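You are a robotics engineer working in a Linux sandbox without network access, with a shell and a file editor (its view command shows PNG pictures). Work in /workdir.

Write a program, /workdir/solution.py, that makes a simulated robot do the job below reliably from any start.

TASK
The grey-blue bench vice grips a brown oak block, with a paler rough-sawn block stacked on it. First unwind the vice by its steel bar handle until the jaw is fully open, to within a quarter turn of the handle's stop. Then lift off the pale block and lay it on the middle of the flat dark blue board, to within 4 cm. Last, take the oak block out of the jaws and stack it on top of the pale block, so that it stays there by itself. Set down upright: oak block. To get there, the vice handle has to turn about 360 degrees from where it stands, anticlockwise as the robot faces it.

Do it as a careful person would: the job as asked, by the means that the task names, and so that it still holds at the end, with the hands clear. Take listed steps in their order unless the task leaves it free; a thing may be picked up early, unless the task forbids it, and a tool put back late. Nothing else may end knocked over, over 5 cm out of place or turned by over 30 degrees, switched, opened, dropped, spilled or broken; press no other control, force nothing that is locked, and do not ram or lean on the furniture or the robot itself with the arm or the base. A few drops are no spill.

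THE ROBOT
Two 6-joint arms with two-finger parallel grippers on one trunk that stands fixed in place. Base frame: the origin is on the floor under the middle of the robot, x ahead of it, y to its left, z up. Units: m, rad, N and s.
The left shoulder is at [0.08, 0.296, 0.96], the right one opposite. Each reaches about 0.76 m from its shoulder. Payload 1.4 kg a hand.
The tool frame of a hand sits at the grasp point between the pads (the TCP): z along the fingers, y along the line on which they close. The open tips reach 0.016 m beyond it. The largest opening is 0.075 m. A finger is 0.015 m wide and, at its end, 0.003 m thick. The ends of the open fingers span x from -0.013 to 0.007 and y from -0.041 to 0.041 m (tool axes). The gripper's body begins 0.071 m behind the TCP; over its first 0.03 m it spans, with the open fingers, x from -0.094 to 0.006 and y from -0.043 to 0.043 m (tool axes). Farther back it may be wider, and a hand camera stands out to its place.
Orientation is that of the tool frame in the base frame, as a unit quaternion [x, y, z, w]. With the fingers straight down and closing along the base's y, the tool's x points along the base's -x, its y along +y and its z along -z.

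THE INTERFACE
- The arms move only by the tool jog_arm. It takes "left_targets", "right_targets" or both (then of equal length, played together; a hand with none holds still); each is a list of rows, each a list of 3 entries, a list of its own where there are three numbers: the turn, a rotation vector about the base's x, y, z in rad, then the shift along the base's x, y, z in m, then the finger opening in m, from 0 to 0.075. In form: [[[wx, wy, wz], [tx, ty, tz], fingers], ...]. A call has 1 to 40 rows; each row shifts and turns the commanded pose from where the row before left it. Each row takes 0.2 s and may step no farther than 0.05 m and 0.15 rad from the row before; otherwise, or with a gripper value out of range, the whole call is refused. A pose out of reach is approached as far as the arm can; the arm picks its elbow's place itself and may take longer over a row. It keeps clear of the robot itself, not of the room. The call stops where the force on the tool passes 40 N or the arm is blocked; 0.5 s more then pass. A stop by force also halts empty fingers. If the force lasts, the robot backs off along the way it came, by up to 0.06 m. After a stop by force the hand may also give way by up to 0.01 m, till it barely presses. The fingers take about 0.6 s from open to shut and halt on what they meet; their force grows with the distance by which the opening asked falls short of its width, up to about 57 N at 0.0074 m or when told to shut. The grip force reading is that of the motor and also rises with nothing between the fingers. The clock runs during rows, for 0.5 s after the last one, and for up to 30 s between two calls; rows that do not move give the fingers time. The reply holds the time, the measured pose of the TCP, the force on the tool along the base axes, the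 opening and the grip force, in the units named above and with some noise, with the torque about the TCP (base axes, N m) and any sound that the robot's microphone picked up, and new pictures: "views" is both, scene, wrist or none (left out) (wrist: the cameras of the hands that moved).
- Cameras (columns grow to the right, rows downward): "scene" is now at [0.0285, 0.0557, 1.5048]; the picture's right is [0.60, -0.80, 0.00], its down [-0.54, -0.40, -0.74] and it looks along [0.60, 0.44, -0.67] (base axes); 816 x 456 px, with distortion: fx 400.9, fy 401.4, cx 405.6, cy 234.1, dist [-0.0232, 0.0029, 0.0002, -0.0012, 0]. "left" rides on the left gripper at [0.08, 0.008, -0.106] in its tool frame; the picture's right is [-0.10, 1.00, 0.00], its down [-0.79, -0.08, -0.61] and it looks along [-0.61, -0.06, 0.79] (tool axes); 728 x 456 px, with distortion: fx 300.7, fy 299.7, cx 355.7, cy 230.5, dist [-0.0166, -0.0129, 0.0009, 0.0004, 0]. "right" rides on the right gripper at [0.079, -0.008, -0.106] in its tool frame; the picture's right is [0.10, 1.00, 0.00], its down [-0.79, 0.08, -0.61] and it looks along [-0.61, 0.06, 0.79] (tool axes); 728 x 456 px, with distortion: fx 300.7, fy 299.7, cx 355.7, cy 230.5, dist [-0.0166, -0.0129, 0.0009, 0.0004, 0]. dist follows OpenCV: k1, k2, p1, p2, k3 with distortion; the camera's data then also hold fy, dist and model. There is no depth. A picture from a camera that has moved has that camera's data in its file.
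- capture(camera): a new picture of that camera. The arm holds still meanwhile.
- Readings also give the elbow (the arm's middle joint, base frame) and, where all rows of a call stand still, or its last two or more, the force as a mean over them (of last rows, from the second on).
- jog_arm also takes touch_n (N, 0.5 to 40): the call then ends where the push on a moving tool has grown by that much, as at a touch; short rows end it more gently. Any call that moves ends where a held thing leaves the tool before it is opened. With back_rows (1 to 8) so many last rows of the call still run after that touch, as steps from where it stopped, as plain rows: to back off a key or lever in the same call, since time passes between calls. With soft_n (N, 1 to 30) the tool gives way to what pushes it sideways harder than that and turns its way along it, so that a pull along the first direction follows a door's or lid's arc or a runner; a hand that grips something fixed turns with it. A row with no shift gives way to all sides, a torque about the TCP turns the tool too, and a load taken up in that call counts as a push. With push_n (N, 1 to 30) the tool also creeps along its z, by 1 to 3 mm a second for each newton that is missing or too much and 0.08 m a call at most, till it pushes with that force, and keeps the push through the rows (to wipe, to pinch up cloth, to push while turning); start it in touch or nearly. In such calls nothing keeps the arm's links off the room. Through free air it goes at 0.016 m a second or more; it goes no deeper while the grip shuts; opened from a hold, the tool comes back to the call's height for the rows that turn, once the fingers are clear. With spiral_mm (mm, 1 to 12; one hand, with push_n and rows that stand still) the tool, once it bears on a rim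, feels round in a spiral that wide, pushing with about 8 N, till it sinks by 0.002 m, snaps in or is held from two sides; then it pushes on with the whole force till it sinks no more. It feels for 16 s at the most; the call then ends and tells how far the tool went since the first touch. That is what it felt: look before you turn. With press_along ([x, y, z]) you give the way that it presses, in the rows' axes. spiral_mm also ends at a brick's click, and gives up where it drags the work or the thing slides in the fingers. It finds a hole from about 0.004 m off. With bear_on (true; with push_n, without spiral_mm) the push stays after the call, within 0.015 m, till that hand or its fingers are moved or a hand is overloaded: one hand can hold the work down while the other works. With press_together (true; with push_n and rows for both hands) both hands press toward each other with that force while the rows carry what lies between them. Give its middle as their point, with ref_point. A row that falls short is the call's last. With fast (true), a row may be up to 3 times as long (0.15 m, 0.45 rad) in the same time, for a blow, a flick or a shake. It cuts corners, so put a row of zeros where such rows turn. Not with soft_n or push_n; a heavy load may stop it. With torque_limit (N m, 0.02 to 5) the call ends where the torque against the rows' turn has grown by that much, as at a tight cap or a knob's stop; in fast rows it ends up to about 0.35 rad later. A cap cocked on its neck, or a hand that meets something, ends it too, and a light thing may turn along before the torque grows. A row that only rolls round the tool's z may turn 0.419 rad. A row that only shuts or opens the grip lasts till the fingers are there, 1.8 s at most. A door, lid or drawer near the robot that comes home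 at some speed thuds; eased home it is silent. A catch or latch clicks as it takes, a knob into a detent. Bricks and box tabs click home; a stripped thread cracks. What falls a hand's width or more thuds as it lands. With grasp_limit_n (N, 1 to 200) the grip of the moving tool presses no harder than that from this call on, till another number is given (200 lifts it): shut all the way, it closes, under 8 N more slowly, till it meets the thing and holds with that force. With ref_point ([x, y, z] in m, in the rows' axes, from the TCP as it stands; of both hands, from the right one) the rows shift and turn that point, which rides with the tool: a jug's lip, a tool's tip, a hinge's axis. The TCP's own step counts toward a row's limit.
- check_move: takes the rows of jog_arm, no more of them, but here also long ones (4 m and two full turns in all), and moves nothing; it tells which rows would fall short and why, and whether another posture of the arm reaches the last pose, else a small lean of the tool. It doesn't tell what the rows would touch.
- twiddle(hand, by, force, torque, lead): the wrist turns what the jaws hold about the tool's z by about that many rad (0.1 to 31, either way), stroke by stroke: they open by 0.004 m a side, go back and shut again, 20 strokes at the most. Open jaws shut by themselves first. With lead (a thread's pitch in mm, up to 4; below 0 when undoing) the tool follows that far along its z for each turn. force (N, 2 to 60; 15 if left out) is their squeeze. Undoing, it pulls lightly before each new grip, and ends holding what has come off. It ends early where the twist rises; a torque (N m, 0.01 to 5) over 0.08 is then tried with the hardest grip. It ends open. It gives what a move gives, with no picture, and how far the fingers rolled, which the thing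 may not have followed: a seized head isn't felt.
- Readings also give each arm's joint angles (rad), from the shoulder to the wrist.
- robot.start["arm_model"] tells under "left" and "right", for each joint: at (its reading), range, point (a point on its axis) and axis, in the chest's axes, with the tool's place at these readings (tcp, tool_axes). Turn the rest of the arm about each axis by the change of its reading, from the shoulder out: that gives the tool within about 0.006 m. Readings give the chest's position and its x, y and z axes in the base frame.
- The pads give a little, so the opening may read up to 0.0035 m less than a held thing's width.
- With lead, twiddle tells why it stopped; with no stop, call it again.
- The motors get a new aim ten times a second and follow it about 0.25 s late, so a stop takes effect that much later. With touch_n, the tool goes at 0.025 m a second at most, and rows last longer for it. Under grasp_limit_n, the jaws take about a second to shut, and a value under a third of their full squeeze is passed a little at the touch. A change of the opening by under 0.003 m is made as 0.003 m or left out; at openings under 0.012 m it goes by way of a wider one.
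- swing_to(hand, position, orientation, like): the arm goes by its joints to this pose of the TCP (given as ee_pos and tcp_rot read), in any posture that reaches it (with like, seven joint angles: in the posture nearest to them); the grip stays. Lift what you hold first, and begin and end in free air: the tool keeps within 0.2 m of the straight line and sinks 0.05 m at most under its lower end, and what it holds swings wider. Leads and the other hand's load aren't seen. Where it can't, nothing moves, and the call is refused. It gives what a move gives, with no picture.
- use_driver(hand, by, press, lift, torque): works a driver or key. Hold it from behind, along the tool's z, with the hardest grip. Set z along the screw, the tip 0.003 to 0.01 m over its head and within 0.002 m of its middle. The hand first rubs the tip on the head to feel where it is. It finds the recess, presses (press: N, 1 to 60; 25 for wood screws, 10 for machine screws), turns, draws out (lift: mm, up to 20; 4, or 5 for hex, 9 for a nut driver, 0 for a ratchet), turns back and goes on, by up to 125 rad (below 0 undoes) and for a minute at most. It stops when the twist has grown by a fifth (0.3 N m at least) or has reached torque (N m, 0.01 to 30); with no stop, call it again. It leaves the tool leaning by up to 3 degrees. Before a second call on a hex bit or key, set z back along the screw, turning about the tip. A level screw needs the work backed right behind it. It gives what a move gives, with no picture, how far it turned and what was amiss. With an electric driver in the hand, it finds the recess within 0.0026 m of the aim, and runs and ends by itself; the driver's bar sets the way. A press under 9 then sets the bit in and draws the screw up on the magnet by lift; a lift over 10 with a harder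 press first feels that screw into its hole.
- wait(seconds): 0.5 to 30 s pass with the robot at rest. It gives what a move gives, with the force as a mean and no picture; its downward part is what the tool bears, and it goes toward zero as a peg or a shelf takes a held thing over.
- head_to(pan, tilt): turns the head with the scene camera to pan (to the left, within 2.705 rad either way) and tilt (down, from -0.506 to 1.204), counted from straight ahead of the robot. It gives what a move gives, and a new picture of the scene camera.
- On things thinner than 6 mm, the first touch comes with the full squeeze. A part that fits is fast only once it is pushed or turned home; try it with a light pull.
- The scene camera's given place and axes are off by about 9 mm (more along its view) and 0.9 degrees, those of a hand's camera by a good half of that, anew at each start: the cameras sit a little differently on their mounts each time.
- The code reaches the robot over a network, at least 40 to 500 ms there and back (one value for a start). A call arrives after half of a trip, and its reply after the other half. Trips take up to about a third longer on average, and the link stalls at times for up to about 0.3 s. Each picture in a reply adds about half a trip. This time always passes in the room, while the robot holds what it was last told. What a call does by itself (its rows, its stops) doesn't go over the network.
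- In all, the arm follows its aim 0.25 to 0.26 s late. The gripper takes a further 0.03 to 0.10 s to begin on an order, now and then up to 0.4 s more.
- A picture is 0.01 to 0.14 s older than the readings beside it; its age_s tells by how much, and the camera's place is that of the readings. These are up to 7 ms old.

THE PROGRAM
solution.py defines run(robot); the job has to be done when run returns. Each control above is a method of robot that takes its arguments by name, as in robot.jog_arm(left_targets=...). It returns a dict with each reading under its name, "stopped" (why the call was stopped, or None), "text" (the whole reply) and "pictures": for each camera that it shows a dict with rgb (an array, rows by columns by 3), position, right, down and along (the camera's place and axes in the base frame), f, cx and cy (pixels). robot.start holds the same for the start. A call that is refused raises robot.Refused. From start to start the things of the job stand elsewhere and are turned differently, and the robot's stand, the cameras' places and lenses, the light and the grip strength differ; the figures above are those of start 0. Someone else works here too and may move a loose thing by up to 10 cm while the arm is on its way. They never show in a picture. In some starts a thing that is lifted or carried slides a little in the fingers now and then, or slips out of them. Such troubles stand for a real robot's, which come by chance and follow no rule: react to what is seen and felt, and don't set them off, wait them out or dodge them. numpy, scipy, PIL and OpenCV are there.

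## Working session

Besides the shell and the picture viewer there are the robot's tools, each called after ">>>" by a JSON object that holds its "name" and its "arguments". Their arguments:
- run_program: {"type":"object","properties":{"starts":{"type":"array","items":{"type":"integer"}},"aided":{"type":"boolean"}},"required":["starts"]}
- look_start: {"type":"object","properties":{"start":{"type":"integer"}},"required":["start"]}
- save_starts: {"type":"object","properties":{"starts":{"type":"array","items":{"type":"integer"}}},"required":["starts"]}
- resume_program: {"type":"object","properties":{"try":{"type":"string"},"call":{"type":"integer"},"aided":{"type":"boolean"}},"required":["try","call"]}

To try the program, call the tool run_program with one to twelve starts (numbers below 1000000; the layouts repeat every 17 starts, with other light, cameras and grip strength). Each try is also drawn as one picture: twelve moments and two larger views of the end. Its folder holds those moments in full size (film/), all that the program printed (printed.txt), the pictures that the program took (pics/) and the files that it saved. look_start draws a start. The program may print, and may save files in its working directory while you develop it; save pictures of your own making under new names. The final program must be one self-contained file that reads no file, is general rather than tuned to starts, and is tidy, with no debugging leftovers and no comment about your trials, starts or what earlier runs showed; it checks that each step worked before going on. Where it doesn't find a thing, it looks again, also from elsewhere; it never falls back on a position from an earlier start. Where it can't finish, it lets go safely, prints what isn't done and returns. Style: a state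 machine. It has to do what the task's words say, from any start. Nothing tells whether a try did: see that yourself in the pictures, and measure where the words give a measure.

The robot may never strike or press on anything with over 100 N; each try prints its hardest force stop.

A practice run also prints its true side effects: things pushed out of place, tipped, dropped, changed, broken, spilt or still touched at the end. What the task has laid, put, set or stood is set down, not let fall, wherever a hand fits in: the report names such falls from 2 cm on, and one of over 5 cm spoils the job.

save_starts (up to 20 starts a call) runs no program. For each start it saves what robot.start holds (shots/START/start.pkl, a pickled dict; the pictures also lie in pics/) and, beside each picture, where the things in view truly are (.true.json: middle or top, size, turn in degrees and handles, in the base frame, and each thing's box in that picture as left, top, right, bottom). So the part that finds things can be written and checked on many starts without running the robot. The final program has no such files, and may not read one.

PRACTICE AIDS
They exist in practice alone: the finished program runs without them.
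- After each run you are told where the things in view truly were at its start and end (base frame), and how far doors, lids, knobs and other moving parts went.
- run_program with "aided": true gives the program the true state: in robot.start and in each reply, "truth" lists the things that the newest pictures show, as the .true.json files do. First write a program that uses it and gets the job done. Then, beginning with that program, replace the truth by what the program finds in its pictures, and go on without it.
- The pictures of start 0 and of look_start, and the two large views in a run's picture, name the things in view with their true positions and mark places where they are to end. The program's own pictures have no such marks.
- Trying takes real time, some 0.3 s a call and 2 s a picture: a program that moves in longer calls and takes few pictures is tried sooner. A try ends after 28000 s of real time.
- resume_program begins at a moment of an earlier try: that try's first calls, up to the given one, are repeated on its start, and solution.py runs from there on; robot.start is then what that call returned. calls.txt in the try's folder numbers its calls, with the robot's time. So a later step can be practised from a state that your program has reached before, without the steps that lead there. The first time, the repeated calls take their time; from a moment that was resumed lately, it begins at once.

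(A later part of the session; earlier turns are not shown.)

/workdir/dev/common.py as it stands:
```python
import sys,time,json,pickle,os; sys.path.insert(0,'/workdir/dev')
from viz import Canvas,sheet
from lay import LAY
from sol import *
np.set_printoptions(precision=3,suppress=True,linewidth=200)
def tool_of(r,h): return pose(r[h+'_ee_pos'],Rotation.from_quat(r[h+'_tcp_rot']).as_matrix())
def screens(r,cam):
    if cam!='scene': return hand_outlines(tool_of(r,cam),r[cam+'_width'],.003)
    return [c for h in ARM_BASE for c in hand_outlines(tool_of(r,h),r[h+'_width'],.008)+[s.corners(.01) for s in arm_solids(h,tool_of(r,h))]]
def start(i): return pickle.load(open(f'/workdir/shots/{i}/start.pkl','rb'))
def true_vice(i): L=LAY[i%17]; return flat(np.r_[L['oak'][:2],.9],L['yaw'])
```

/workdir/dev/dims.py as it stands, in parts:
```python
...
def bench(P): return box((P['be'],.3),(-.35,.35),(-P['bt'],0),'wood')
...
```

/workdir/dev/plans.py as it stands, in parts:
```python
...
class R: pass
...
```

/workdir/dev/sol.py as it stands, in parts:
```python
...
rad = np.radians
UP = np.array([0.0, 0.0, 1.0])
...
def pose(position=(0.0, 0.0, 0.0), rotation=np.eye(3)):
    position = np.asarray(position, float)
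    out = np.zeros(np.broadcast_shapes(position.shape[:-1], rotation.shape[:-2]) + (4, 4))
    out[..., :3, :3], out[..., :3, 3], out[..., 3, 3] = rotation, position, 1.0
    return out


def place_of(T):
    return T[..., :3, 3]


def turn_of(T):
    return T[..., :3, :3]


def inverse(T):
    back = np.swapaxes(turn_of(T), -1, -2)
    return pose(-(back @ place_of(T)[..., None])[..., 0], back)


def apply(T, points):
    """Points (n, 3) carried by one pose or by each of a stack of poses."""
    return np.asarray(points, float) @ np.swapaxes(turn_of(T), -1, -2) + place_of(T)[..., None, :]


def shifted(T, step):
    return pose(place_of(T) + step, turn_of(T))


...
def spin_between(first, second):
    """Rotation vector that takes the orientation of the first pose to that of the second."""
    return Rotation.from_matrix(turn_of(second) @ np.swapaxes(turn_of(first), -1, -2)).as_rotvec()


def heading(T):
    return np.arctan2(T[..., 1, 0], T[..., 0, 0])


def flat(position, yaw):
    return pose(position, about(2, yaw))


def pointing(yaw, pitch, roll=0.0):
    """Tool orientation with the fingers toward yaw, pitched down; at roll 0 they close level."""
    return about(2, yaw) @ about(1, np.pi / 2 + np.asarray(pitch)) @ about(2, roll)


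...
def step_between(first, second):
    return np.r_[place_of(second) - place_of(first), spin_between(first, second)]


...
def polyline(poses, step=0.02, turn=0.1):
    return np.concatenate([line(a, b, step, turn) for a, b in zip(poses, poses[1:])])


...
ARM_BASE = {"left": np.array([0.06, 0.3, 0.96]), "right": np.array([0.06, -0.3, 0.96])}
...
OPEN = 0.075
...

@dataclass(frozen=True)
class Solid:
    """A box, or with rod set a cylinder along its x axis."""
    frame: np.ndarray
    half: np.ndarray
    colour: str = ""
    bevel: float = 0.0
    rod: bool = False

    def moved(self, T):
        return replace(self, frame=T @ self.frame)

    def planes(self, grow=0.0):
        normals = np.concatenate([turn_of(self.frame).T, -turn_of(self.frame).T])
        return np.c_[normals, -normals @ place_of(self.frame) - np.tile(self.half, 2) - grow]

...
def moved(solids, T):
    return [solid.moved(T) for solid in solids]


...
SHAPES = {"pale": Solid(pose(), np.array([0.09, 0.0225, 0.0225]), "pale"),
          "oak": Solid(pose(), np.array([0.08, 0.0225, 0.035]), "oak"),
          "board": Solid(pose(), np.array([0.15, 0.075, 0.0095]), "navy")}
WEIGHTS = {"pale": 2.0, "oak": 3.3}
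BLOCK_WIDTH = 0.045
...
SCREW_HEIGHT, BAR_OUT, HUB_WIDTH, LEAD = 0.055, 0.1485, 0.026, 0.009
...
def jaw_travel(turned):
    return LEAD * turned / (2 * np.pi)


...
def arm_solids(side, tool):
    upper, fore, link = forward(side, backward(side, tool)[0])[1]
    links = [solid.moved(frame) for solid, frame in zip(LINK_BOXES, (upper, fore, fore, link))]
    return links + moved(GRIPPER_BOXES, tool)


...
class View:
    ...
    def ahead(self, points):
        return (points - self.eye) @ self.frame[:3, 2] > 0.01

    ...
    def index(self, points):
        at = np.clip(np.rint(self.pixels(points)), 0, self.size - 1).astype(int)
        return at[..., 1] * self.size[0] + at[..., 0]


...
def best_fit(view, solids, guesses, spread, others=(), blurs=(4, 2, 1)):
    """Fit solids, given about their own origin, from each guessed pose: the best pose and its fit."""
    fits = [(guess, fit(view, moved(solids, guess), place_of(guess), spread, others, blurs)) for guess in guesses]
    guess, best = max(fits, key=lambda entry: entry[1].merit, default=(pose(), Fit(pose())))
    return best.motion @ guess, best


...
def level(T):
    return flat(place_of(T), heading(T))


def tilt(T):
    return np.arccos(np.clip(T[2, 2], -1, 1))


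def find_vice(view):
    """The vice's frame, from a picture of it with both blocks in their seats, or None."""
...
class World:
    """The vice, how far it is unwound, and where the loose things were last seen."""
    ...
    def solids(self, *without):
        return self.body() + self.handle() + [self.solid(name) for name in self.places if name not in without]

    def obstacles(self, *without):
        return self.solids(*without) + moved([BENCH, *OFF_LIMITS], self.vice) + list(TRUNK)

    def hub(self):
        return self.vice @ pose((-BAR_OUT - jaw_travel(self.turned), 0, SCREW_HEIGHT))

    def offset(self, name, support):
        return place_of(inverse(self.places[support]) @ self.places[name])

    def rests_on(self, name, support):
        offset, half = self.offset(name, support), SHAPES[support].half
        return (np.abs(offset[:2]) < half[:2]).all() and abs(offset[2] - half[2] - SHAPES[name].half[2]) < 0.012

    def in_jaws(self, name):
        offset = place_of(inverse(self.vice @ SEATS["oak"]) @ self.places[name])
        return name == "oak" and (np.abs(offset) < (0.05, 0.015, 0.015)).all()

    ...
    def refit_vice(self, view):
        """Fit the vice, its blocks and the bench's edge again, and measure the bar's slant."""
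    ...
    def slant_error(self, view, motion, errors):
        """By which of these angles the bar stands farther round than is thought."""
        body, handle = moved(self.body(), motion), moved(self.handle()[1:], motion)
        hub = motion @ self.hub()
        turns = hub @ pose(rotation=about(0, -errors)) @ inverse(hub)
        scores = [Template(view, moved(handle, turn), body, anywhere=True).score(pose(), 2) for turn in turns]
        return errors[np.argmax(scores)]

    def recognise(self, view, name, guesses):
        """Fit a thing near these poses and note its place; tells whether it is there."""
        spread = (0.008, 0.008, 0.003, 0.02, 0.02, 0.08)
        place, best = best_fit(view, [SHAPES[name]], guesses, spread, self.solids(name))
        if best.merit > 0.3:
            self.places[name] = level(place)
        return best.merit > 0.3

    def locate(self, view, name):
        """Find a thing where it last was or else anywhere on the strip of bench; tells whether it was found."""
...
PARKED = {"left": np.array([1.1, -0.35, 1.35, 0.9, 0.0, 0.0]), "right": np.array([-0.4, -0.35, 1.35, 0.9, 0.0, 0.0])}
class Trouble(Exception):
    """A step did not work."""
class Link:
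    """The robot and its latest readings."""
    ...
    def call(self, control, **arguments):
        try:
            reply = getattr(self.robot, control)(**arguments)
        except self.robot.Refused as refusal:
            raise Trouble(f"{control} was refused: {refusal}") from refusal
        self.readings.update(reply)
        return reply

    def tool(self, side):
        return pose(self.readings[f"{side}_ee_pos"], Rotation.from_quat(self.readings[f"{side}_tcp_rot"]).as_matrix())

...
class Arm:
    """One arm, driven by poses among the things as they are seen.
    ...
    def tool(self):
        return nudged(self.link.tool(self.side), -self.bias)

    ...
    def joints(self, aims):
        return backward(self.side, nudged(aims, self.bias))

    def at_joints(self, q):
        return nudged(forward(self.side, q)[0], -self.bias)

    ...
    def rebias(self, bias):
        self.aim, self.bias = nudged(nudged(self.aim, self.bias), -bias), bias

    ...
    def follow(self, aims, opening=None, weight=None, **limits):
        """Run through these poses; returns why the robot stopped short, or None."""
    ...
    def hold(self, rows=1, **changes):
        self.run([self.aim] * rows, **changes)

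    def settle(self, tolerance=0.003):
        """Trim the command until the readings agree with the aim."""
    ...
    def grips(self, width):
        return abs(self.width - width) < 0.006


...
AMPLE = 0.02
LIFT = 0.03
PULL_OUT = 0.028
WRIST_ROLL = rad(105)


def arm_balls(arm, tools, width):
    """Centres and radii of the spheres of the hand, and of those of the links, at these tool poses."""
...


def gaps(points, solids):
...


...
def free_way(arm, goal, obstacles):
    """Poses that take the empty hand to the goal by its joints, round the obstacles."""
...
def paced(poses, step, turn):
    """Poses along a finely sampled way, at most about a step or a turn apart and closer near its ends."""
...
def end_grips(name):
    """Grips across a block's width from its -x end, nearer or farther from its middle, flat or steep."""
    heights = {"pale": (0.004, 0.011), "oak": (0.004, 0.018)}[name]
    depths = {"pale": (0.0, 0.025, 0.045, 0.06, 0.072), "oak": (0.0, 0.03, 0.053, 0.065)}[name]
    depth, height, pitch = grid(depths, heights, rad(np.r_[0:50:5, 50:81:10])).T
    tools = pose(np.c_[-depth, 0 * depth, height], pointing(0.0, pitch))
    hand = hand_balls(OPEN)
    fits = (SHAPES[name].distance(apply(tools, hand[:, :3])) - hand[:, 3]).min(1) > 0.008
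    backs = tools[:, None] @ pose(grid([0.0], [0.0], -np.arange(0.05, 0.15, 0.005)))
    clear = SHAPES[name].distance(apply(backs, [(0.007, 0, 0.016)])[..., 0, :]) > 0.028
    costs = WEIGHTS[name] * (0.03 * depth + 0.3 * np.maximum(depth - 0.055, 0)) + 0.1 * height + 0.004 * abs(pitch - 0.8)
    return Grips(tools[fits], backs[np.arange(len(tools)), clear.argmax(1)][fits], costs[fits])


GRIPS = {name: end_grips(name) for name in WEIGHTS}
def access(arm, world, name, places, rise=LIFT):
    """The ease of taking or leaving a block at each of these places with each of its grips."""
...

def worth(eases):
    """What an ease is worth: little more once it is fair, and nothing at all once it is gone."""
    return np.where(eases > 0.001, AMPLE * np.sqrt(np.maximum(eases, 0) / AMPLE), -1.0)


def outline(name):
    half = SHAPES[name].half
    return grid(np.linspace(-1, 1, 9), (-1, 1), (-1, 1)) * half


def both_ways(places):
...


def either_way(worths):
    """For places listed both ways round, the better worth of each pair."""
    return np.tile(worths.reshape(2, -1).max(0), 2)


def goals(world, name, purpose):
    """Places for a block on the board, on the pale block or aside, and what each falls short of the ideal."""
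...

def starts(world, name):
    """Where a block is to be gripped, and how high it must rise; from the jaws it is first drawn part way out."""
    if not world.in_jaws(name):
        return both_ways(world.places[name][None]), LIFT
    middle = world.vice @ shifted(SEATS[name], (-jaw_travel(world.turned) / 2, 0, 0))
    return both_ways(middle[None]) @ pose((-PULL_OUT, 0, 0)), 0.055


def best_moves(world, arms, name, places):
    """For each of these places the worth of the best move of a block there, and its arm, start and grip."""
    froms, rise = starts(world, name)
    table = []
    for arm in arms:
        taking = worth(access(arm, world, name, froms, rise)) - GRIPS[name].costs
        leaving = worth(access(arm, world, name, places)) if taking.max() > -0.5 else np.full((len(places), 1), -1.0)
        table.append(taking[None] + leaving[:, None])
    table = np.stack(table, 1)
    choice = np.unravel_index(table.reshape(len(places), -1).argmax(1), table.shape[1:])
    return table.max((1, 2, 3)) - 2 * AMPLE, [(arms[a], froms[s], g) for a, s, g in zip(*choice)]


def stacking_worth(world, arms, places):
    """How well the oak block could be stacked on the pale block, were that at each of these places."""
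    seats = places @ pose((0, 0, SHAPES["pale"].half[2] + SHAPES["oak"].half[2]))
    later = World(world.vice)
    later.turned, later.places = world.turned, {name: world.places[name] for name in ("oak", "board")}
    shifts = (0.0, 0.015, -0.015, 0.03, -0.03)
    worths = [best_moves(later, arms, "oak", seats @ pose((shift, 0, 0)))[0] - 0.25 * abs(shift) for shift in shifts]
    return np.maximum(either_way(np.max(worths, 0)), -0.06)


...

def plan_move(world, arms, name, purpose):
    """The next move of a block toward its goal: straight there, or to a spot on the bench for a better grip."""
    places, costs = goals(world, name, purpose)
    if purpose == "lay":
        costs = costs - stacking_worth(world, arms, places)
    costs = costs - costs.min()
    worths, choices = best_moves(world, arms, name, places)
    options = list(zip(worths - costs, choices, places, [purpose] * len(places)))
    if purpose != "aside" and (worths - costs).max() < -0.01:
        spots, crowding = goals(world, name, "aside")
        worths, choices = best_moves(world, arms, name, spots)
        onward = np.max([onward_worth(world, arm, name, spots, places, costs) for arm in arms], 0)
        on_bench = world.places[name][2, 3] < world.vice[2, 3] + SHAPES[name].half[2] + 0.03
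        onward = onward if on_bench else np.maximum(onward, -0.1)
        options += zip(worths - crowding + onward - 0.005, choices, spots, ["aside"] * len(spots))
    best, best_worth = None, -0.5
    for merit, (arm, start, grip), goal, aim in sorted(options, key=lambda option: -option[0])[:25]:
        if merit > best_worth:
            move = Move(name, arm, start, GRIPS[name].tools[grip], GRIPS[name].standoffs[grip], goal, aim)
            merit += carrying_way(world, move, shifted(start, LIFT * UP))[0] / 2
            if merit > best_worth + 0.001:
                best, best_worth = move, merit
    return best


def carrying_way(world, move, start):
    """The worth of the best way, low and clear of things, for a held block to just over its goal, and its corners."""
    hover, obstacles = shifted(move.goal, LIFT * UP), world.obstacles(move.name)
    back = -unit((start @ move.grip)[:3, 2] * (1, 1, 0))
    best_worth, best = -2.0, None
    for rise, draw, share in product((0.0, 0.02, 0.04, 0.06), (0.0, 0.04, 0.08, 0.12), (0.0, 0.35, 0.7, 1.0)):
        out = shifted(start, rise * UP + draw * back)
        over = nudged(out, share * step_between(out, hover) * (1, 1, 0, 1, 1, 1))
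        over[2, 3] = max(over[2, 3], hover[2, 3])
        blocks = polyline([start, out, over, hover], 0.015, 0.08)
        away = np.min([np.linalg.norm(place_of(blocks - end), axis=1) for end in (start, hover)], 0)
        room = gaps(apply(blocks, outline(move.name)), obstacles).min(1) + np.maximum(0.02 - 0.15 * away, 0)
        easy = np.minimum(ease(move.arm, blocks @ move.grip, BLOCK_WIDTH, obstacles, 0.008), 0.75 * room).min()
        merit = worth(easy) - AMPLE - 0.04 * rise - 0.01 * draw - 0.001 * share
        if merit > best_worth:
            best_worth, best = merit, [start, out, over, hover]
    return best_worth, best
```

```bash
cd /workdir; python3 - <<'E'
s=open('src/6_plan.py').read()
def sub(a,b,new):
    global s
    i=s.index(a); j=s.index(b,i) if b else len(s); s=s[:i]+new+s[j:]
sub('def worth','def outline','''def worth(eases):
    """What an ease is worth: 0 when it is ample, ever less as it shrinks, and -1 when it is gone."""
    return np.where(eases > 0.001, 0.4 * AMPLE * (1 - (AMPLE + 0.002) / (np.abs(eases) + 0.002)), -1.0)


''')
s=s.replace(" - 2 * AMPLE","").replace("worth(easy) - AMPLE -","worth(easy) -")
s=s.replace('(0.0, 0.025, 0.045, 0.06, 0.072)','(0.0, 0.025, 0.045, 0.056, 0.064, 0.072)')
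s=s.replace("0.3 * np.maximum(depth - 0.055, 0))","0.2 * np.maximum(depth - 0.055, 0))")
s=s.replace("np.maximum(either_way(np.max(worths, 0)), -0.06)","np.maximum(either_way(np.max(worths, 0)), -0.15)").replace("np.maximum(onward, -0.1)","np.maximum(onward, -0.2)")
sub('@dataclass\nclass Move','def starts','''@dataclass
class Move:
    """An arm takes a block from start to goal with one of its grips; held is the tool's pose in the block's frame."""
    name: str
    arm: Arm
    start: np.ndarray
    grip: int
    goal: np.ndarray
    purpose: str

    def __post_init__(self):
        self.held, self.standoff = GRIPS[self.name].tools[self.grip], GRIPS[self.name].standoffs[self.grip]


''')
s=s.replace("GRIPS[name].tools[grip], GRIPS[name].standoffs[grip], goal, aim)","grip, goal, aim)").replace("@ move.grip","@ move.held")
sub('def plan_move','    worths, choices = best_moves(world, arms, name, places)','''def priced_goals(world, arms, name, purpose):
    places, costs = goals(world, name, purpose)
    if purpose == "lay":
        costs = costs - stacking_worth(world, arms, places)
    return places, costs - costs.min()


def plan_move(world, arms, name, purpose):
    """The next move of a block toward its goal: straight there, or to a spot on the bench for a better grip."""
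    places, costs = priced_goals(world, arms, name, purpose)
''')
s=s.replace('''def carrying_way(''','''def new_goal(world, arms, move):
    """Give a block that is in the hand the best goal that its grip allows, or else a spot aside."""
    for purpose in (move.purpose, "aside"):
        places, costs = priced_goals(world, arms, move.name, purpose)
        worths = worth(access(move.arm, world, move.name, places)[:, move.grip]) - costs
        if worths.max() > -0.5:
            move.goal, move.purpose = places[worths.argmax()], purpose
            return
    raise Trouble(f"there is no place within reach for the {move.name} block")


def carrying_way(''')
s=s.replace("WRIST_ROLL = rad(105)\n","")
open('src/6_plan.py','w').write(s)
E
cat > src/7_job.py <<'E'

# ---------------------------------------------------------------- the job

EXPECTED_TURN = rad(360)
WRIST_ROLL = rad(105)
SUPPORTS = {"lay": "board", "stack": "pale"}
MOST_STEPS, MOST_TROUBLES = 70, 10


class State(Enum):
    SURVEY = auto()
    UNWIND = auto()
    ASSESS = auto()
    PICK = auto()
    CARRY = auto()
    PLACE = auto()
    RECOVER = auto()
    GIVE_UP = auto()
    END = auto()


class Job:
    """The state machine. Each state checks its own result and names the next state, or raises Trouble."""

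    def __init__(self, robot):
        self.link = Link(robot)
        self.arms = [Arm(self.link, side) for side in ARM_BASE]
        self.world = self.move = self.busy = None
        self.undone = ["unwind the vice", "lay the pale block on the board", "stack the oak block on it"]
        self.troubles = []

    def run(self):
        state = State.SURVEY
        for step in range(MOST_STEPS + 1):
            if step == MOST_STEPS or len(self.troubles) >= MOST_TROUBLES:
                state = State.GIVE_UP
            state = self.step(state)
            if state is State.END:
                break

    def step(self, state):
        try:
            return getattr(self, state.name.lower())()
        except Trouble as trouble:
            self.troubles.append(str(trouble))
            print(f"{state.name.lower()}: {trouble}")
            return State.RECOVER if self.world else State.GIVE_UP

    # ------------------------------------------------------------ states

    def survey(self):
        """Find the vice, take the arms out of the view and look at the bench."""
        vice = find_vice(self.link.view("scene", self.link.readings["pictures"]["scene"]))
        for pan in (0.0, 0.7, -0.7, 0.3):
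            if vice is None:
                vice = find_vice(self.look(pan, 0.75))
        if vice is None:
            raise Trouble("the vice is not to be seen")
        self.world = World(vice)
        self.park()
        view = self.face_bench()
        self.world.refit_vice(view)
        self.world.locate(view, "board")
        return State.UNWIND

    def unwind(self):
        """One stroke of the handle by its hub; strokes follow each other until the stop is felt."""
        world = self.world
        arm = self.busy = max(self.arms, key=lambda arm: self.stroke_ease(arm))
        self.travel(arm, self.hub_grip(self.first_roll(), 0.05))
        self.take_bearings(arm)
        roll = self.first_roll()
        arm.move(self.hub_grip(roll, 0.03))
        arm.settle()
        arm.move(self.hub_grip(roll), 0.01)
        arm.settle()
        arm.hold(opening=0.0)
        if not arm.grips(HUB_WIDTH):
            raise Trouble("the fingers missed the handle's hub")
        before = self.roll_of(arm)
        rolls = np.linspace(roll, -WRIST_ROLL, 2 + int((roll + WRIST_ROLL) / 0.1))[1:]
        stopped = arm.follow([self.hub_grip(to, jaw_travel(roll - to)) for to in rolls], torque_limit=1.0)
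        turned = before - self.roll_of(arm)
        world.turned, world.slant = world.turned + turned, world.slant + turned
        self.let_go(arm, 0.05)
        if stopped and world.turned < EXPECTED_TURN - rad(60):
            raise Trouble(f"the handle stuck after {np.degrees(world.turned):.0f} degrees: {stopped}")
        world.unwound = bool(stopped)
        return State.ASSESS if world.unwound else State.UNWIND

    def assess(self):
        """With the hands out of the view, see where everything is and choose the next move."""
        world = self.world
        self.park()
        view = self.link.view("scene")
        for name in ("board", "oak", "pale"):
            self.find(name, view)
        laid = world.rests_on("pale", "board") and np.linalg.norm(world.offset("pale", "board")[:2]) < 0.03
        stacked = world.rests_on("oak", "pale")
        self.undone = ["lay the pale block on the board"] * (not laid) + ["stack the oak block on it"] * (not stacked)
        if not self.undone:
            print("The vice is open, the pale block lies on the board and the oak block stands on it.")
            return State.END
        name, purpose = ("oak", "stack") if laid else ("oak", "aside") if stacked else ("pale", "lay")
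        self.move = plan_move(world, self.arms, name, purpose)
        if self.move is None:
            raise Trouble(f"no grip on the {name} block gets it to its place")
        return State.PICK

    def pick(self):
        """Go to the block, see that it is still there, grip it and lift it."""
        world, move = self.world, self.move
        arm = self.busy = move.arm
        self.travel(arm, move.start @ move.standoff)
        if not self.stayed(move.name, self.link.view("scene")):
            return State.ASSESS
        self.take_bearings(arm, move.name)
        seen = min(both_ways(world.places[move.name][None]), key=lambda way: np.abs(way - move.start).sum())
        pull = place_of(inverse(seen) @ move.start)[0] if world.in_jaws(move.name) else 0.0
        place = seen @ pose((pull, 0, 0))
        arm.move(place @ move.standoff)
        arm.settle()
        self.grip(arm, place @ move.held)
        if pull < -0.008:
            arm.move(move.start @ pose((pull, 0, 0)) @ move.held, 0.006)
            arm.settle()
            self.let_go(arm, 0.0)
            place = move.start
            self.grip(arm, place @ move.held)
        arm.load_point = place_of(inverse(move.held))
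        del world.places[move.name]
        arm.hold(4, weight=WEIGHTS[move.name])
        arm.move(shifted(arm.aim, LIFT * UP), 0.006)
        arm.settle(0.005)
        self.check_held()
        return State.CARRY

    def carry(self):
        """Take the block to just over its goal; if what it is to rest on has been moved, follow that."""
        world, move, arm = self.world, self.move, self.move.arm
        merit, corners = carrying_way(world, move, arm.aim @ inverse(move.held))
        if merit < -0.5:
            raise Trouble(f"there is no free way for the {move.name} block")
        arm.run(paced(polyline([arm.aim, *(corner @ move.held for corner in corners)], 0.002, 0.01), 0.016, 0.07))
        arm.settle()
        self.check_held()
        view = self.link.view("scene")
        self.see_held(view)
        support = SUPPORTS.get(move.purpose)
        if support and not self.stayed(support, view):
            self.find(support, view)
            new_goal(world, self.arms, move)
            return State.CARRY
        return State.PLACE

    def place(self):
        """Line the block up over its goal, set it down, see that it is there and let go."""
        world, move, arm = self.world, self.move, self.move.arm
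        tolerance = {"stack": (0.015, 0.006), "lay": (0.012, 0.012), "aside": (0.1, 0.1)}[move.purpose]
        for last in (False, False, True):
            arm.move(shifted(move.goal, LIFT * UP) @ move.held, 0.008)
            arm.settle()
            self.check_held()
            arm.move(move.goal @ move.held, 0.005)
            self.set_down(arm)
            self.see_held(self.link.view("scene"), resting=True)
            miss = place_of(inverse(move.goal) @ world.places[move.name])
            if last or (np.abs(miss[:2]) < tolerance).all():
                break
            arm.hold(4, weight=WEIGHTS[move.name])
            arm.move(shifted(arm.aim, 0.02 * UP), 0.006)
        self.let_go(arm, np.linalg.norm(place_of(move.standoff - GRIPS[move.name].tools[move.grip])))
        return State.ASSESS

    def recover(self):
        self.free_hand()
        return State.ASSESS if self.world.unwound else State.UNWIND

    def give_up(self):
        for action in (self.free_hand, self.park) if self.world else ():
            try:
                action()
            except Trouble as trouble:
                print(f"give_up: {trouble}")
        print("Not done: " + "; ".join(self.undone) + ".")
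        return State.END

    # ------------------------------------------------------------ looking

    def look(self, pan, tilt):
        reply = self.link.call("head_to", pan=float(pan), tilt=float(np.clip(tilt, 0.0, 1.2)))
        return self.link.view("scene", reply["pictures"]["scene"])

    def face_bench(self, aside=0.0):
        way = apply(self.world.vice, [(0.1, 0.1 + aside, 0.03)])[0] - (0.0, 0.0, 1.5)
        return self.look(np.arctan2(way[1], way[0]), np.arctan2(-way[2], np.hypot(way[0], way[1])))

    def find(self, name, view):
        if self.world.locate(view, name):
            return
        found = any(self.world.locate(self.face_bench(aside), name) for aside in (0.25, -0.25))
        self.face_bench()
        if not found:
            raise Trouble(f"the {name} piece is not to be seen")

    def stayed(self, name, view):
        before = self.world.places[name]
        there = self.world.recognise(view, name, [before])
        step, self.world.places[name] = step_between(before, self.world.places[name]), before
        return there and np.linalg.norm(step[:3]) < 0.01 and abs(step[5]) < rad(6)

    def take_bearings(self, arm, name=None):
        """Learn from the hand's camera where the hand is among the things, and where exactly its target is."""
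        world, view, read = self.world, self.link.view(arm.side), self.link.tool(arm.side)
        motion = read @ inverse(arm.tool)
        whole = fit(view, moved(world.solids(), motion), place_of(read), [0.01] * 3 + [0.05] * 3, (), (8, 4, 2))
        motion = whole.motion @ motion
        if whole.merit < 0.25:
            raise Trouble(f"the {arm.side} hand's camera does not show what is expected")
        if name:
            place, part = best_fit(view, [SHAPES[name]], [motion @ world.places[name]],
                                   (0.004, 0.004, 0.002, 0.01, 0.01, 0.03), moved(world.solids(name), motion), (4, 2))
            if part.merit < 0.25:
                raise Trouble(f"the {arm.side} hand's camera does not show the {name} block")
            world.places[name] = level(inverse(motion) @ place)
        else:
            error = world.slant_error(view, motion, rad(np.arange(-40, 41, 2)))
            world.turned, world.slant = world.turned + error * (world.turned > 0), world.slant + error
        arm.rebias(step_between(inverse(motion) @ read, read))

    def see_held(self, view, resting=False):
        """Measure how the block lies in the hand."""
        world, move = self.world, self.move
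        guess = move.arm.tool @ inverse(move.held)
        spread = (0.01, 0.01, 0.006, 0.04, 0.04, 0.05)
        if resting:
            guess, spread = flat((*place_of(guess)[:2], move.goal[2, 3]), heading(guess)), (0.008, 0.008, 0.002, 0.02, 0.02, 0.04)
        place, best = best_fit(view, [SHAPES[move.name]], [guess], spread, world.solids(move.name))
        world.places[move.name] = place if best.merit > 0.3 else guess
        move.held = inverse(world.places[move.name]) @ move.arm.tool

    # ------------------------------------------------------------ moving

    def travel(self, arm, goal):
        others = [solid for other in self.arms if other is not arm for solid in arm_solids(other.side, other.tool)]
        arm.trim = np.zeros(6)
        arm.run(free_way(arm, goal, self.world.obstacles() + others))

    def park(self):
        for arm in self.arms:
            if np.abs(arm.joints(arm.aim)[0] - PARKED[arm.side]).max() > 0.15:
                self.travel(arm, arm.at_joints(PARKED[arm.side]))
        self.busy = None

    def hub_grip(self, roll, back=0.0):
        return self.world.hub() @ pose((-0.007 - back, 0, 0), pointing(0.0, 0.0, roll))

    def first_roll(self):
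        """The roll at which the bar lies between the fingers, with as much as can be of the wrist's range ahead."""
        return WRIST_ROLL - (WRIST_ROLL - np.pi / 2 + self.world.slant) % np.pi

    def roll_of(self, arm):
        turn = turn_of(inverse(self.hub_grip(0.0)) @ arm.tool)
        return np.arctan2(turn[1, 0], turn[0, 0])

    def stroke_ease(self, arm):
        rolls = np.linspace(-WRIST_ROLL, WRIST_ROLL, 9)
        return arm.joints(np.array([self.hub_grip(roll, back) for roll in rolls for back in (0.0, 0.03)]))[1].min()

    def grip(self, arm, tool):
        arm.move(tool, 0.01)
        arm.settle()
        arm.hold(opening=0.0)
        if not arm.grips(BLOCK_WIDTH):
            raise Trouble(f"the fingers closed to {arm.width:.3f} m, not on the block")

    def check_held(self):
        if not self.move.arm.grips(BLOCK_WIDTH):
            raise Trouble(f"the {self.move.name} block has left the hand")

    def set_down(self, arm, tries=5):
        """Hand the weight over to what is below, and press lightly until the hand sinks no farther."""
        arm.hold(5, weight=0.0)
        for _ in range(tries):
            height = arm.tool[2, 3]
            arm.move(shifted(arm.aim, -0.008 * UP), 0.004)
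            if height - arm.tool[2, 3] < 0.003:
                return
        raise Trouble("nothing bears the block")

    def let_go(self, arm, back):
        """Take the strain out of the arm, open the fingers and draw them straight back."""
        arm.trim, arm.weight = np.zeros(6), 0.0
        arm.run([arm.tool] * 2)
        arm.hold(opening=OPEN)
        if back:
            arm.move(arm.aim @ pose((0, 0, -back)), 0.01)

    def free_hand(self):
        """Set down whatever the working hand still holds, and take the hand back."""
        arm, self.busy = self.busy, None
        if arm is None:
            return
        if arm.weight and arm.grips(BLOCK_WIDTH):
            self.set_down(arm, 25)
        self.let_go(arm, 0.05)


def run(robot):
    Job(robot).run()
E
cat > dev/harness.py <<'E'

# ================================================================ dev harness (not part of the solution)
import pickle as _pk, sys as _sys, time as _time, traceback as _tb, copy as _copy
np.set_printoptions(precision=4, suppress=True, linewidth=200)
_LOG = {"views": [], "fits": [], "calls": [], "states": []}
_TRUE = {}
_NAMES = {"rough sawn block": "pale", "oak block": "oak", "door blank offcut": "board", "vice handle": "handle"}
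_JOB = []
def _truth(rep):
    for x in rep.get("truth") or []:
        if x["name"] in _NAMES: _TRUE[_NAMES[x["name"]]] = x
def _tline():
    o = []
    for n in ("pale", "oak", "board"):
        if n in _TRUE: t = _TRUE[n]; o.append(f"{n}{t['centre']}y{t['yaw']:.0f}t{t['tilt']}")
    if "handle" in _TRUE: o.append(f"h{_TRUE['handle']['now']}")
    return " ".join(o)
_call0 = Link.call
def _call(self, control, **a):
    rep = _call0(self, control, **a); _truth(rep)
    chain = "/".join(f.name for f in _tb.extract_stack()[:-1] if f.name not in ("run", "step", "_step", "follow", "<module>", "_run0", "_view"))
    chain = "/".join(chain.split("/")[-3:])
    s = f"  #{len(_LOG['calls'])+1} {control} {chain}"
    if control == "jog_arm":
        side = "left" if "left_targets" in a else "right"; arm = [x for x in _JOB[0].arms if x.side == side][0]
        e = step_between(arm.aim, arm.tool); r = self.readings
        s += f" {side[0]} n={len(a[side+'_targets'])} t={r['time_s']} p={place_of(arm.tool)} e={(e[:3]*1000).round()} {np.degrees(e[3:]).round()} w={arm.width} g={r[side+'_grasp_force']} F={r[side+'_ft_force']} M={r[side+'_moment']} m={arm.joints(arm.aim)[1]*1000:.0f}"
        ex = [l for l in rep["text"].split("\n") if not l.startswith(("left_", "right_", "chest", "head", "time_s", "left joints", "right joints"))]
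        if ex or rep["stopped"]: s += f"\n      !! {rep['stopped']} {ex}"
    print(s)
    _LOG["calls"].append((control, a, {k: v for k, v in rep.items() if k != "pictures"}))
    return rep
Link.call = _call
_view0 = Link.view
def _view(self, camera, picture=None):
    picture = picture or self.call("capture", camera=camera)["pictures"][camera]
    v = _view0(self, camera, picture); v.id = len(_LOG["views"]); j = _JOB[0]
    _LOG["views"].append(dict(camera=camera, pic={k: x for k, x in picture.items() if k != "rgb"}, jpg=cv2.imencode(".png", picture["rgb"])[1],
        readings={k: x for k, x in self.readings.items() if k != "pictures"}, truth=_copy.deepcopy(_TRUE), call=len(_LOG["calls"]), state=_LOG["states"][-1],
        world=_copy.deepcopy(j.world.__dict__) if j.world else None, bias={a.side: a.bias.copy() for a in j.arms},
        move={k: (x.side if k == "arm" else _copy.deepcopy(x)) for k, x in j.move.__dict__.items()} if j.move else None))
    if _TRUE: print("      truth", _tline())
    return v
Link.view = _view
_fit0 = fit
def fit(view, solids, pivot, spread, others=(), blurs=(4, 2, 1), **kw):
    f = _fit0(view, solids, pivot, spread, others, blurs, **kw)
    who = [x.name for x in _tb.extract_stack()[:-1] if x.name not in ("best_fit", "<listcomp>", "<genexpr>")][-1]
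    T = f.motion @ solids[0].frame; s = f"      fit v{view.id} {who} "
    if len(solids) == 1:
        n = {"navy": "board"}.get(solids[0].colour, solids[0].colour)
        s += f"{n} {place_of(T)} y{np.degrees(heading(T)):.1f} t{np.degrees(tilt(T)):.1f}"
        if n in _TRUE: s += f" -true={((place_of(T) - _TRUE[n]['centre']) * 1000).round()}"
    d = np.r_[apply(f.motion, [pivot])[0] - pivot, spin_between(pose(), f.motion)]
    print(s + f" moved={(d[:3]*1000).round()} {np.degrees(d[3:]).round(1)} found={f.found:.2f} col={f.colour:.2f} n={f.edges} merit={f.merit:.2f}")
    _LOG["fits"].append(dict(view=view.id, who=who, solids=[x.__dict__ for x in solids], pivot=pivot, spread=spread, others=[x.__dict__ for x in others], blurs=blurs, result=f.__dict__))
    return f
_step0 = Job.step
def _step(self, state):
    if not _JOB: _JOB.append(self)
    _LOG["states"].append(state.name); t = _time.process_time()
    print("==", state.name)
    nxt = _step0(self, state); w = self.world
    if w: print(f"   -> {nxt.name} cpu={_time.process_time()-t:.1f} turned={np.degrees(w.turned):.0f} slant={np.degrees(w.slant):.0f}", " ".join(f"{a.side[0]}bias={(a.bias[:3]*1000).round()}{np.degrees(a.bias[3:]).round(1)}" for a in self.arms))
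    if nxt is State.PICK:
        m = self.move; g = m.held
        print(f"   MOVE {m.name} {m.arm.side} {m.purpose} d={-g[0,3]:.3f} h={g[2,3]:.3f} pitch={np.degrees(np.arcsin(-g[2,2])):.0f} goal={place_of(m.goal)} y{np.degrees(heading(m.goal)):.0f}")
    return nxt
Job.step = _step
_run0 = run
def run(robot):
    _truth(robot.start); _JOB.clear(); _TRUE.clear(); _truth(robot.start)
    for v in _LOG.values(): v.clear()
    try: _run0(robot)
    except Exception: _tb.print_exc(file=_sys.stdout)
    finally:
        _pk.dump(_LOG, open("log.pkl", "wb"))
        print("\n" * 12, "STATES", " ".join(s[:3] for s in _LOG["states"]), "| troubles:", _JOB[0].troubles, "| undone:", _JOB[0].undone)
E
cat > dev/build.sh <<'E'
#!/bin/bash
# build.sh [final]
cd /workdir/src; cat $(ls [0-9]_*.py) > /workdir/dev/sol.py
if [ "$1" = final ]; then cp /workdir/dev/sol.py /workdir/solution.py; elif [ "$1" = dev ]; then cat /workdir/dev/sol.py /workdir/dev/harness.py > /workdir/solution.py; fi
E
bash dev/build.sh dev; cat > /tmp/fv.py <<'E'
import sys; sys.path.insert(0,'/workdir/dev')
from plans import *
import sol
f0=sol.best_fit
def bf(*a,**k):
    r=f0(*a,**k); print(f'[{r[1].found:.2f} {r[1].colour:.2f} {r[1].edges} {r[1].merit:.2f}]',end=' '); return r
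sol.best_fit=bf
for i in map(int,sys.argv[1:]):
    r=R(); r.start=start(i); link=Link(r); v=link.view('scene',r.start['pictures']['scene']); t=time.time()
    print(i,end=' '); V=find_vice(v); e=step_between(true_vice(i),V) if V is not None else np.zeros(6)
    print((e[:3]*1000).round(),np.degrees(e[5]).round(1),f'{time.time()-t:.1f}s',end=' ')
    w=World(V); w.refit_vice(v); e=step_between(true_vice(i),w.vice); print((e[:3]*1000).round(),np.degrees(e[5]).round(1),np.degrees(w.slant).round(),end=' ')
    t=time.time(); ok=w.locate(v,'board'); print('board',ok and ((place_of(w.places['board'])-LAY[i%17]['board']-e[:3])*1000).round(),f'{time.time()-t:.1f}s',end=' ')
    arms=[Arm(link,s) for s in ARM_BASE]; t=time.time()
    for a in arms:
        P=free_way(a,a.at_joints(PARKED[a.side]),w.obstacles()); (h,hr),(l,lr)=arm_balls(a,P,OPEN); print(len(P),((gaps(h,w.obstacles())-hr).min()*1000).round(),end=' ')
    print(f'{time.time()-t:.1f}s',flush=True)
E
(python3 /tmp/fv.py 0 1 2 3 4 5 6 7 8 9 > /tmp/a.txt 2>&1 & python3 /tmp/fv.py 10 11 12 13 14 15 16 17 18 19 > /tmp/b.txt 2>&1; wait); cat /tmp/a.txt /tmp/b.txt
```

```text
0 [0.78 0.77 271 0.57] [0.77 0.76 272 0.56] [ 0.  1. -2.] 0.2 2.4s [ 3.  1. -5.] -0.1 0.0 [0.42 0.35 128 0.13] board False 1.6s 24 16.0 17 185.0 1.4s
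1 [0.88 0.69 320 0.58] [0.88 0.68 320 0.57] [  2. -20.   3.] -1.1 2.9s [  7. -19.  -1.] -0.6 0.0 [0.98 0.84 40 0.60] board [7. 1. 1.] 1.4s 22 9.0 17 185.0 1.4s
2 [0.89 0.68 315 0.57] [0.88 0.68 315 0.57] [ 14.   7. -16.] -0.9 2.8s [ 15.   7. -19.] -0.9 0.0 [0.41 0.40 101 0.14] board False 1.5s 21 36.0 17 185.0 1.3s
3 [0.85 0.61 252 0.49] [0.81 0.61 253 0.47] [-10.  -1. -18.] 0.4 2.7s [ -8.  -2. -23.] 0.0 0.0 [0.47 0.43 84 0.17] board False 1.4s 20 22.0 17 185.0 1.2s
4 [0.93 0.60 258 0.53] [0.92 0.60 260 0.52] [-3. -8. 13.] -1.5 2.7s [-3. -8. 12.] -1.2 0.0 [0.76 0.78 86 0.50] board [ 9.  5. -0.] 1.4s 28 3.0 17 171.0 1.3s
5 [0.88 0.75 312 0.63] [0.88 0.75 312 0.63] [-22.  -2. -18.] 0.7 3.0s [-24.  -5. -19.] -0.1 0.0 [0.48 0.35 92 0.15] board False 1.5s 21 5.0 17 185.0 1.3s
6 [0.92 0.74 226 0.64] [0.92 0.73 226 0.63] [  9.   1. -26.] 0.9 2.8s [  9.   1. -29.] 0.8 0.0 [0.99 0.61 99 0.53] board [-1.  6. -1.] 1.5s 22 102.0 17 108.0 0.0s
7 [0.83 0.72 358 0.57] [0.83 0.71 359 0.57] [  9.   6. -26.] 0.6 2.9s [  5.   2. -25.] 0.3 0.0 [0.92 0.63 103 0.51] board [ 1.  5. -2.] 1.6s 17 105.0 17 186.0 0.0s
8 [0.88 0.65 322 0.55] [0.88 0.65 322 0.54] [  0.  -9. -15.] 0.1 2.8s [  3. -10. -18.] 0.0 0.0 [0.54 0.36 88 0.16] board False 1.5s 21 24.0 17 185.0 1.3s
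9 [0.86 0.69 293 0.57] [0.87 0.65 293 0.53] [ 12.  25. -25.] 1.6 2.7s [ 11.  23. -27.] 1.4 0.0 [1.00 0.76 74 0.63] board [-7.  7. -2.] 1.2s 17 117.0 17 186.0 0.0s
10 [0.85 0.63 275 0.51] [0.85 0.63 275 0.51] [0. 0. 2.] -0.3 2.9s [ 3. -0. -2.] -0.1 0.0 [0.76 0.60 51 0.36] board [5. 6. 0.] 1.4s 21 17.0 17 186.0 1.4s
11 [0.89 0.67 294 0.57] [0.90 0.66 294 0.57] [  2.   1. -16.] -0.5 2.9s [  2.   0. -17.] -0.7 0.0 [0.54 0.47 101 0.22] board False 1.4s 21 27.0 17 185.0 1.3s
12 [0.87 0.71 336 0.60] [0.87 0.71 336 0.59] [ 5. -7. 16.] -1.7 2.8s [ 8. -6. 13.] -1.4 0.0 [0.96 0.76 71 0.60] board [15.  4. -0.] 1.4s 17 68.0 17 186.0 0.0s
13 [0.87 0.66 277 0.54] [0.88 0.65 280 0.55] [ -2. -19.  -4.] -0.8 2.7s [  3. -20. -10.] -1.8 0.0 [0.41 0.31 117 0.11] board False 1.5s 19 48.0 17 186.0 1.3s
14 [0.82 0.65 280 0.51] [0.83 0.63 285 0.50] [ 14. -16.  -7.] 0.8 2.8s [ 13. -20.  -8.] -0.2 0.0 [0.48 0.27 74 0.11] board False 1.3s 22 17.0 17 185.0 1.2s
15 [0.87 0.61 279 0.50] [0.87 0.60 281 0.50] [-1. -4.  1.] 0.5 2.7s [ 5. -7. -4.] 0.1 0.0 [0.53 0.61 79 0.27] board False 1.5s 21 15.0 17 181.0 1.3s
16 [0.83 0.69 356 0.56] [0.83 0.69 356 0.55] [ 17.  -2. -25.] 0.8 3.1s [ 13.  -6. -23.] 0.3 0.0 [0.47 0.34 89 0.14] board False 1.6s 22 33.0 17 185.0 1.3s
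17 [0.49 0.56 280 0.26] [0.48 0.56 279 0.25] [0. 0. 0.] 0.0 3.0s Traceback (most recent call last):
  File "/tmp/fv.py", line 12, in <module>
    w=World(V); w.refit_vice(v); e=step_between(true_vice(i),w.vice); print((e[:3]*1000).round(),np.degrees(e[5]).round(1),np.degrees(w.slant).round(),end=' ')
  File "/workdir/dev/sol.py", line 567, in __init__
    self.places = {name: vice @ seat for name, seat in SEATS.items()}
                         ~~~~~^~~~~~
ValueError: matmul: Input operand 0 does not have enough dimensions (has 0, gufunc core with signature (n?,k),(k,m?)->(n?,m?) requires 1)
```

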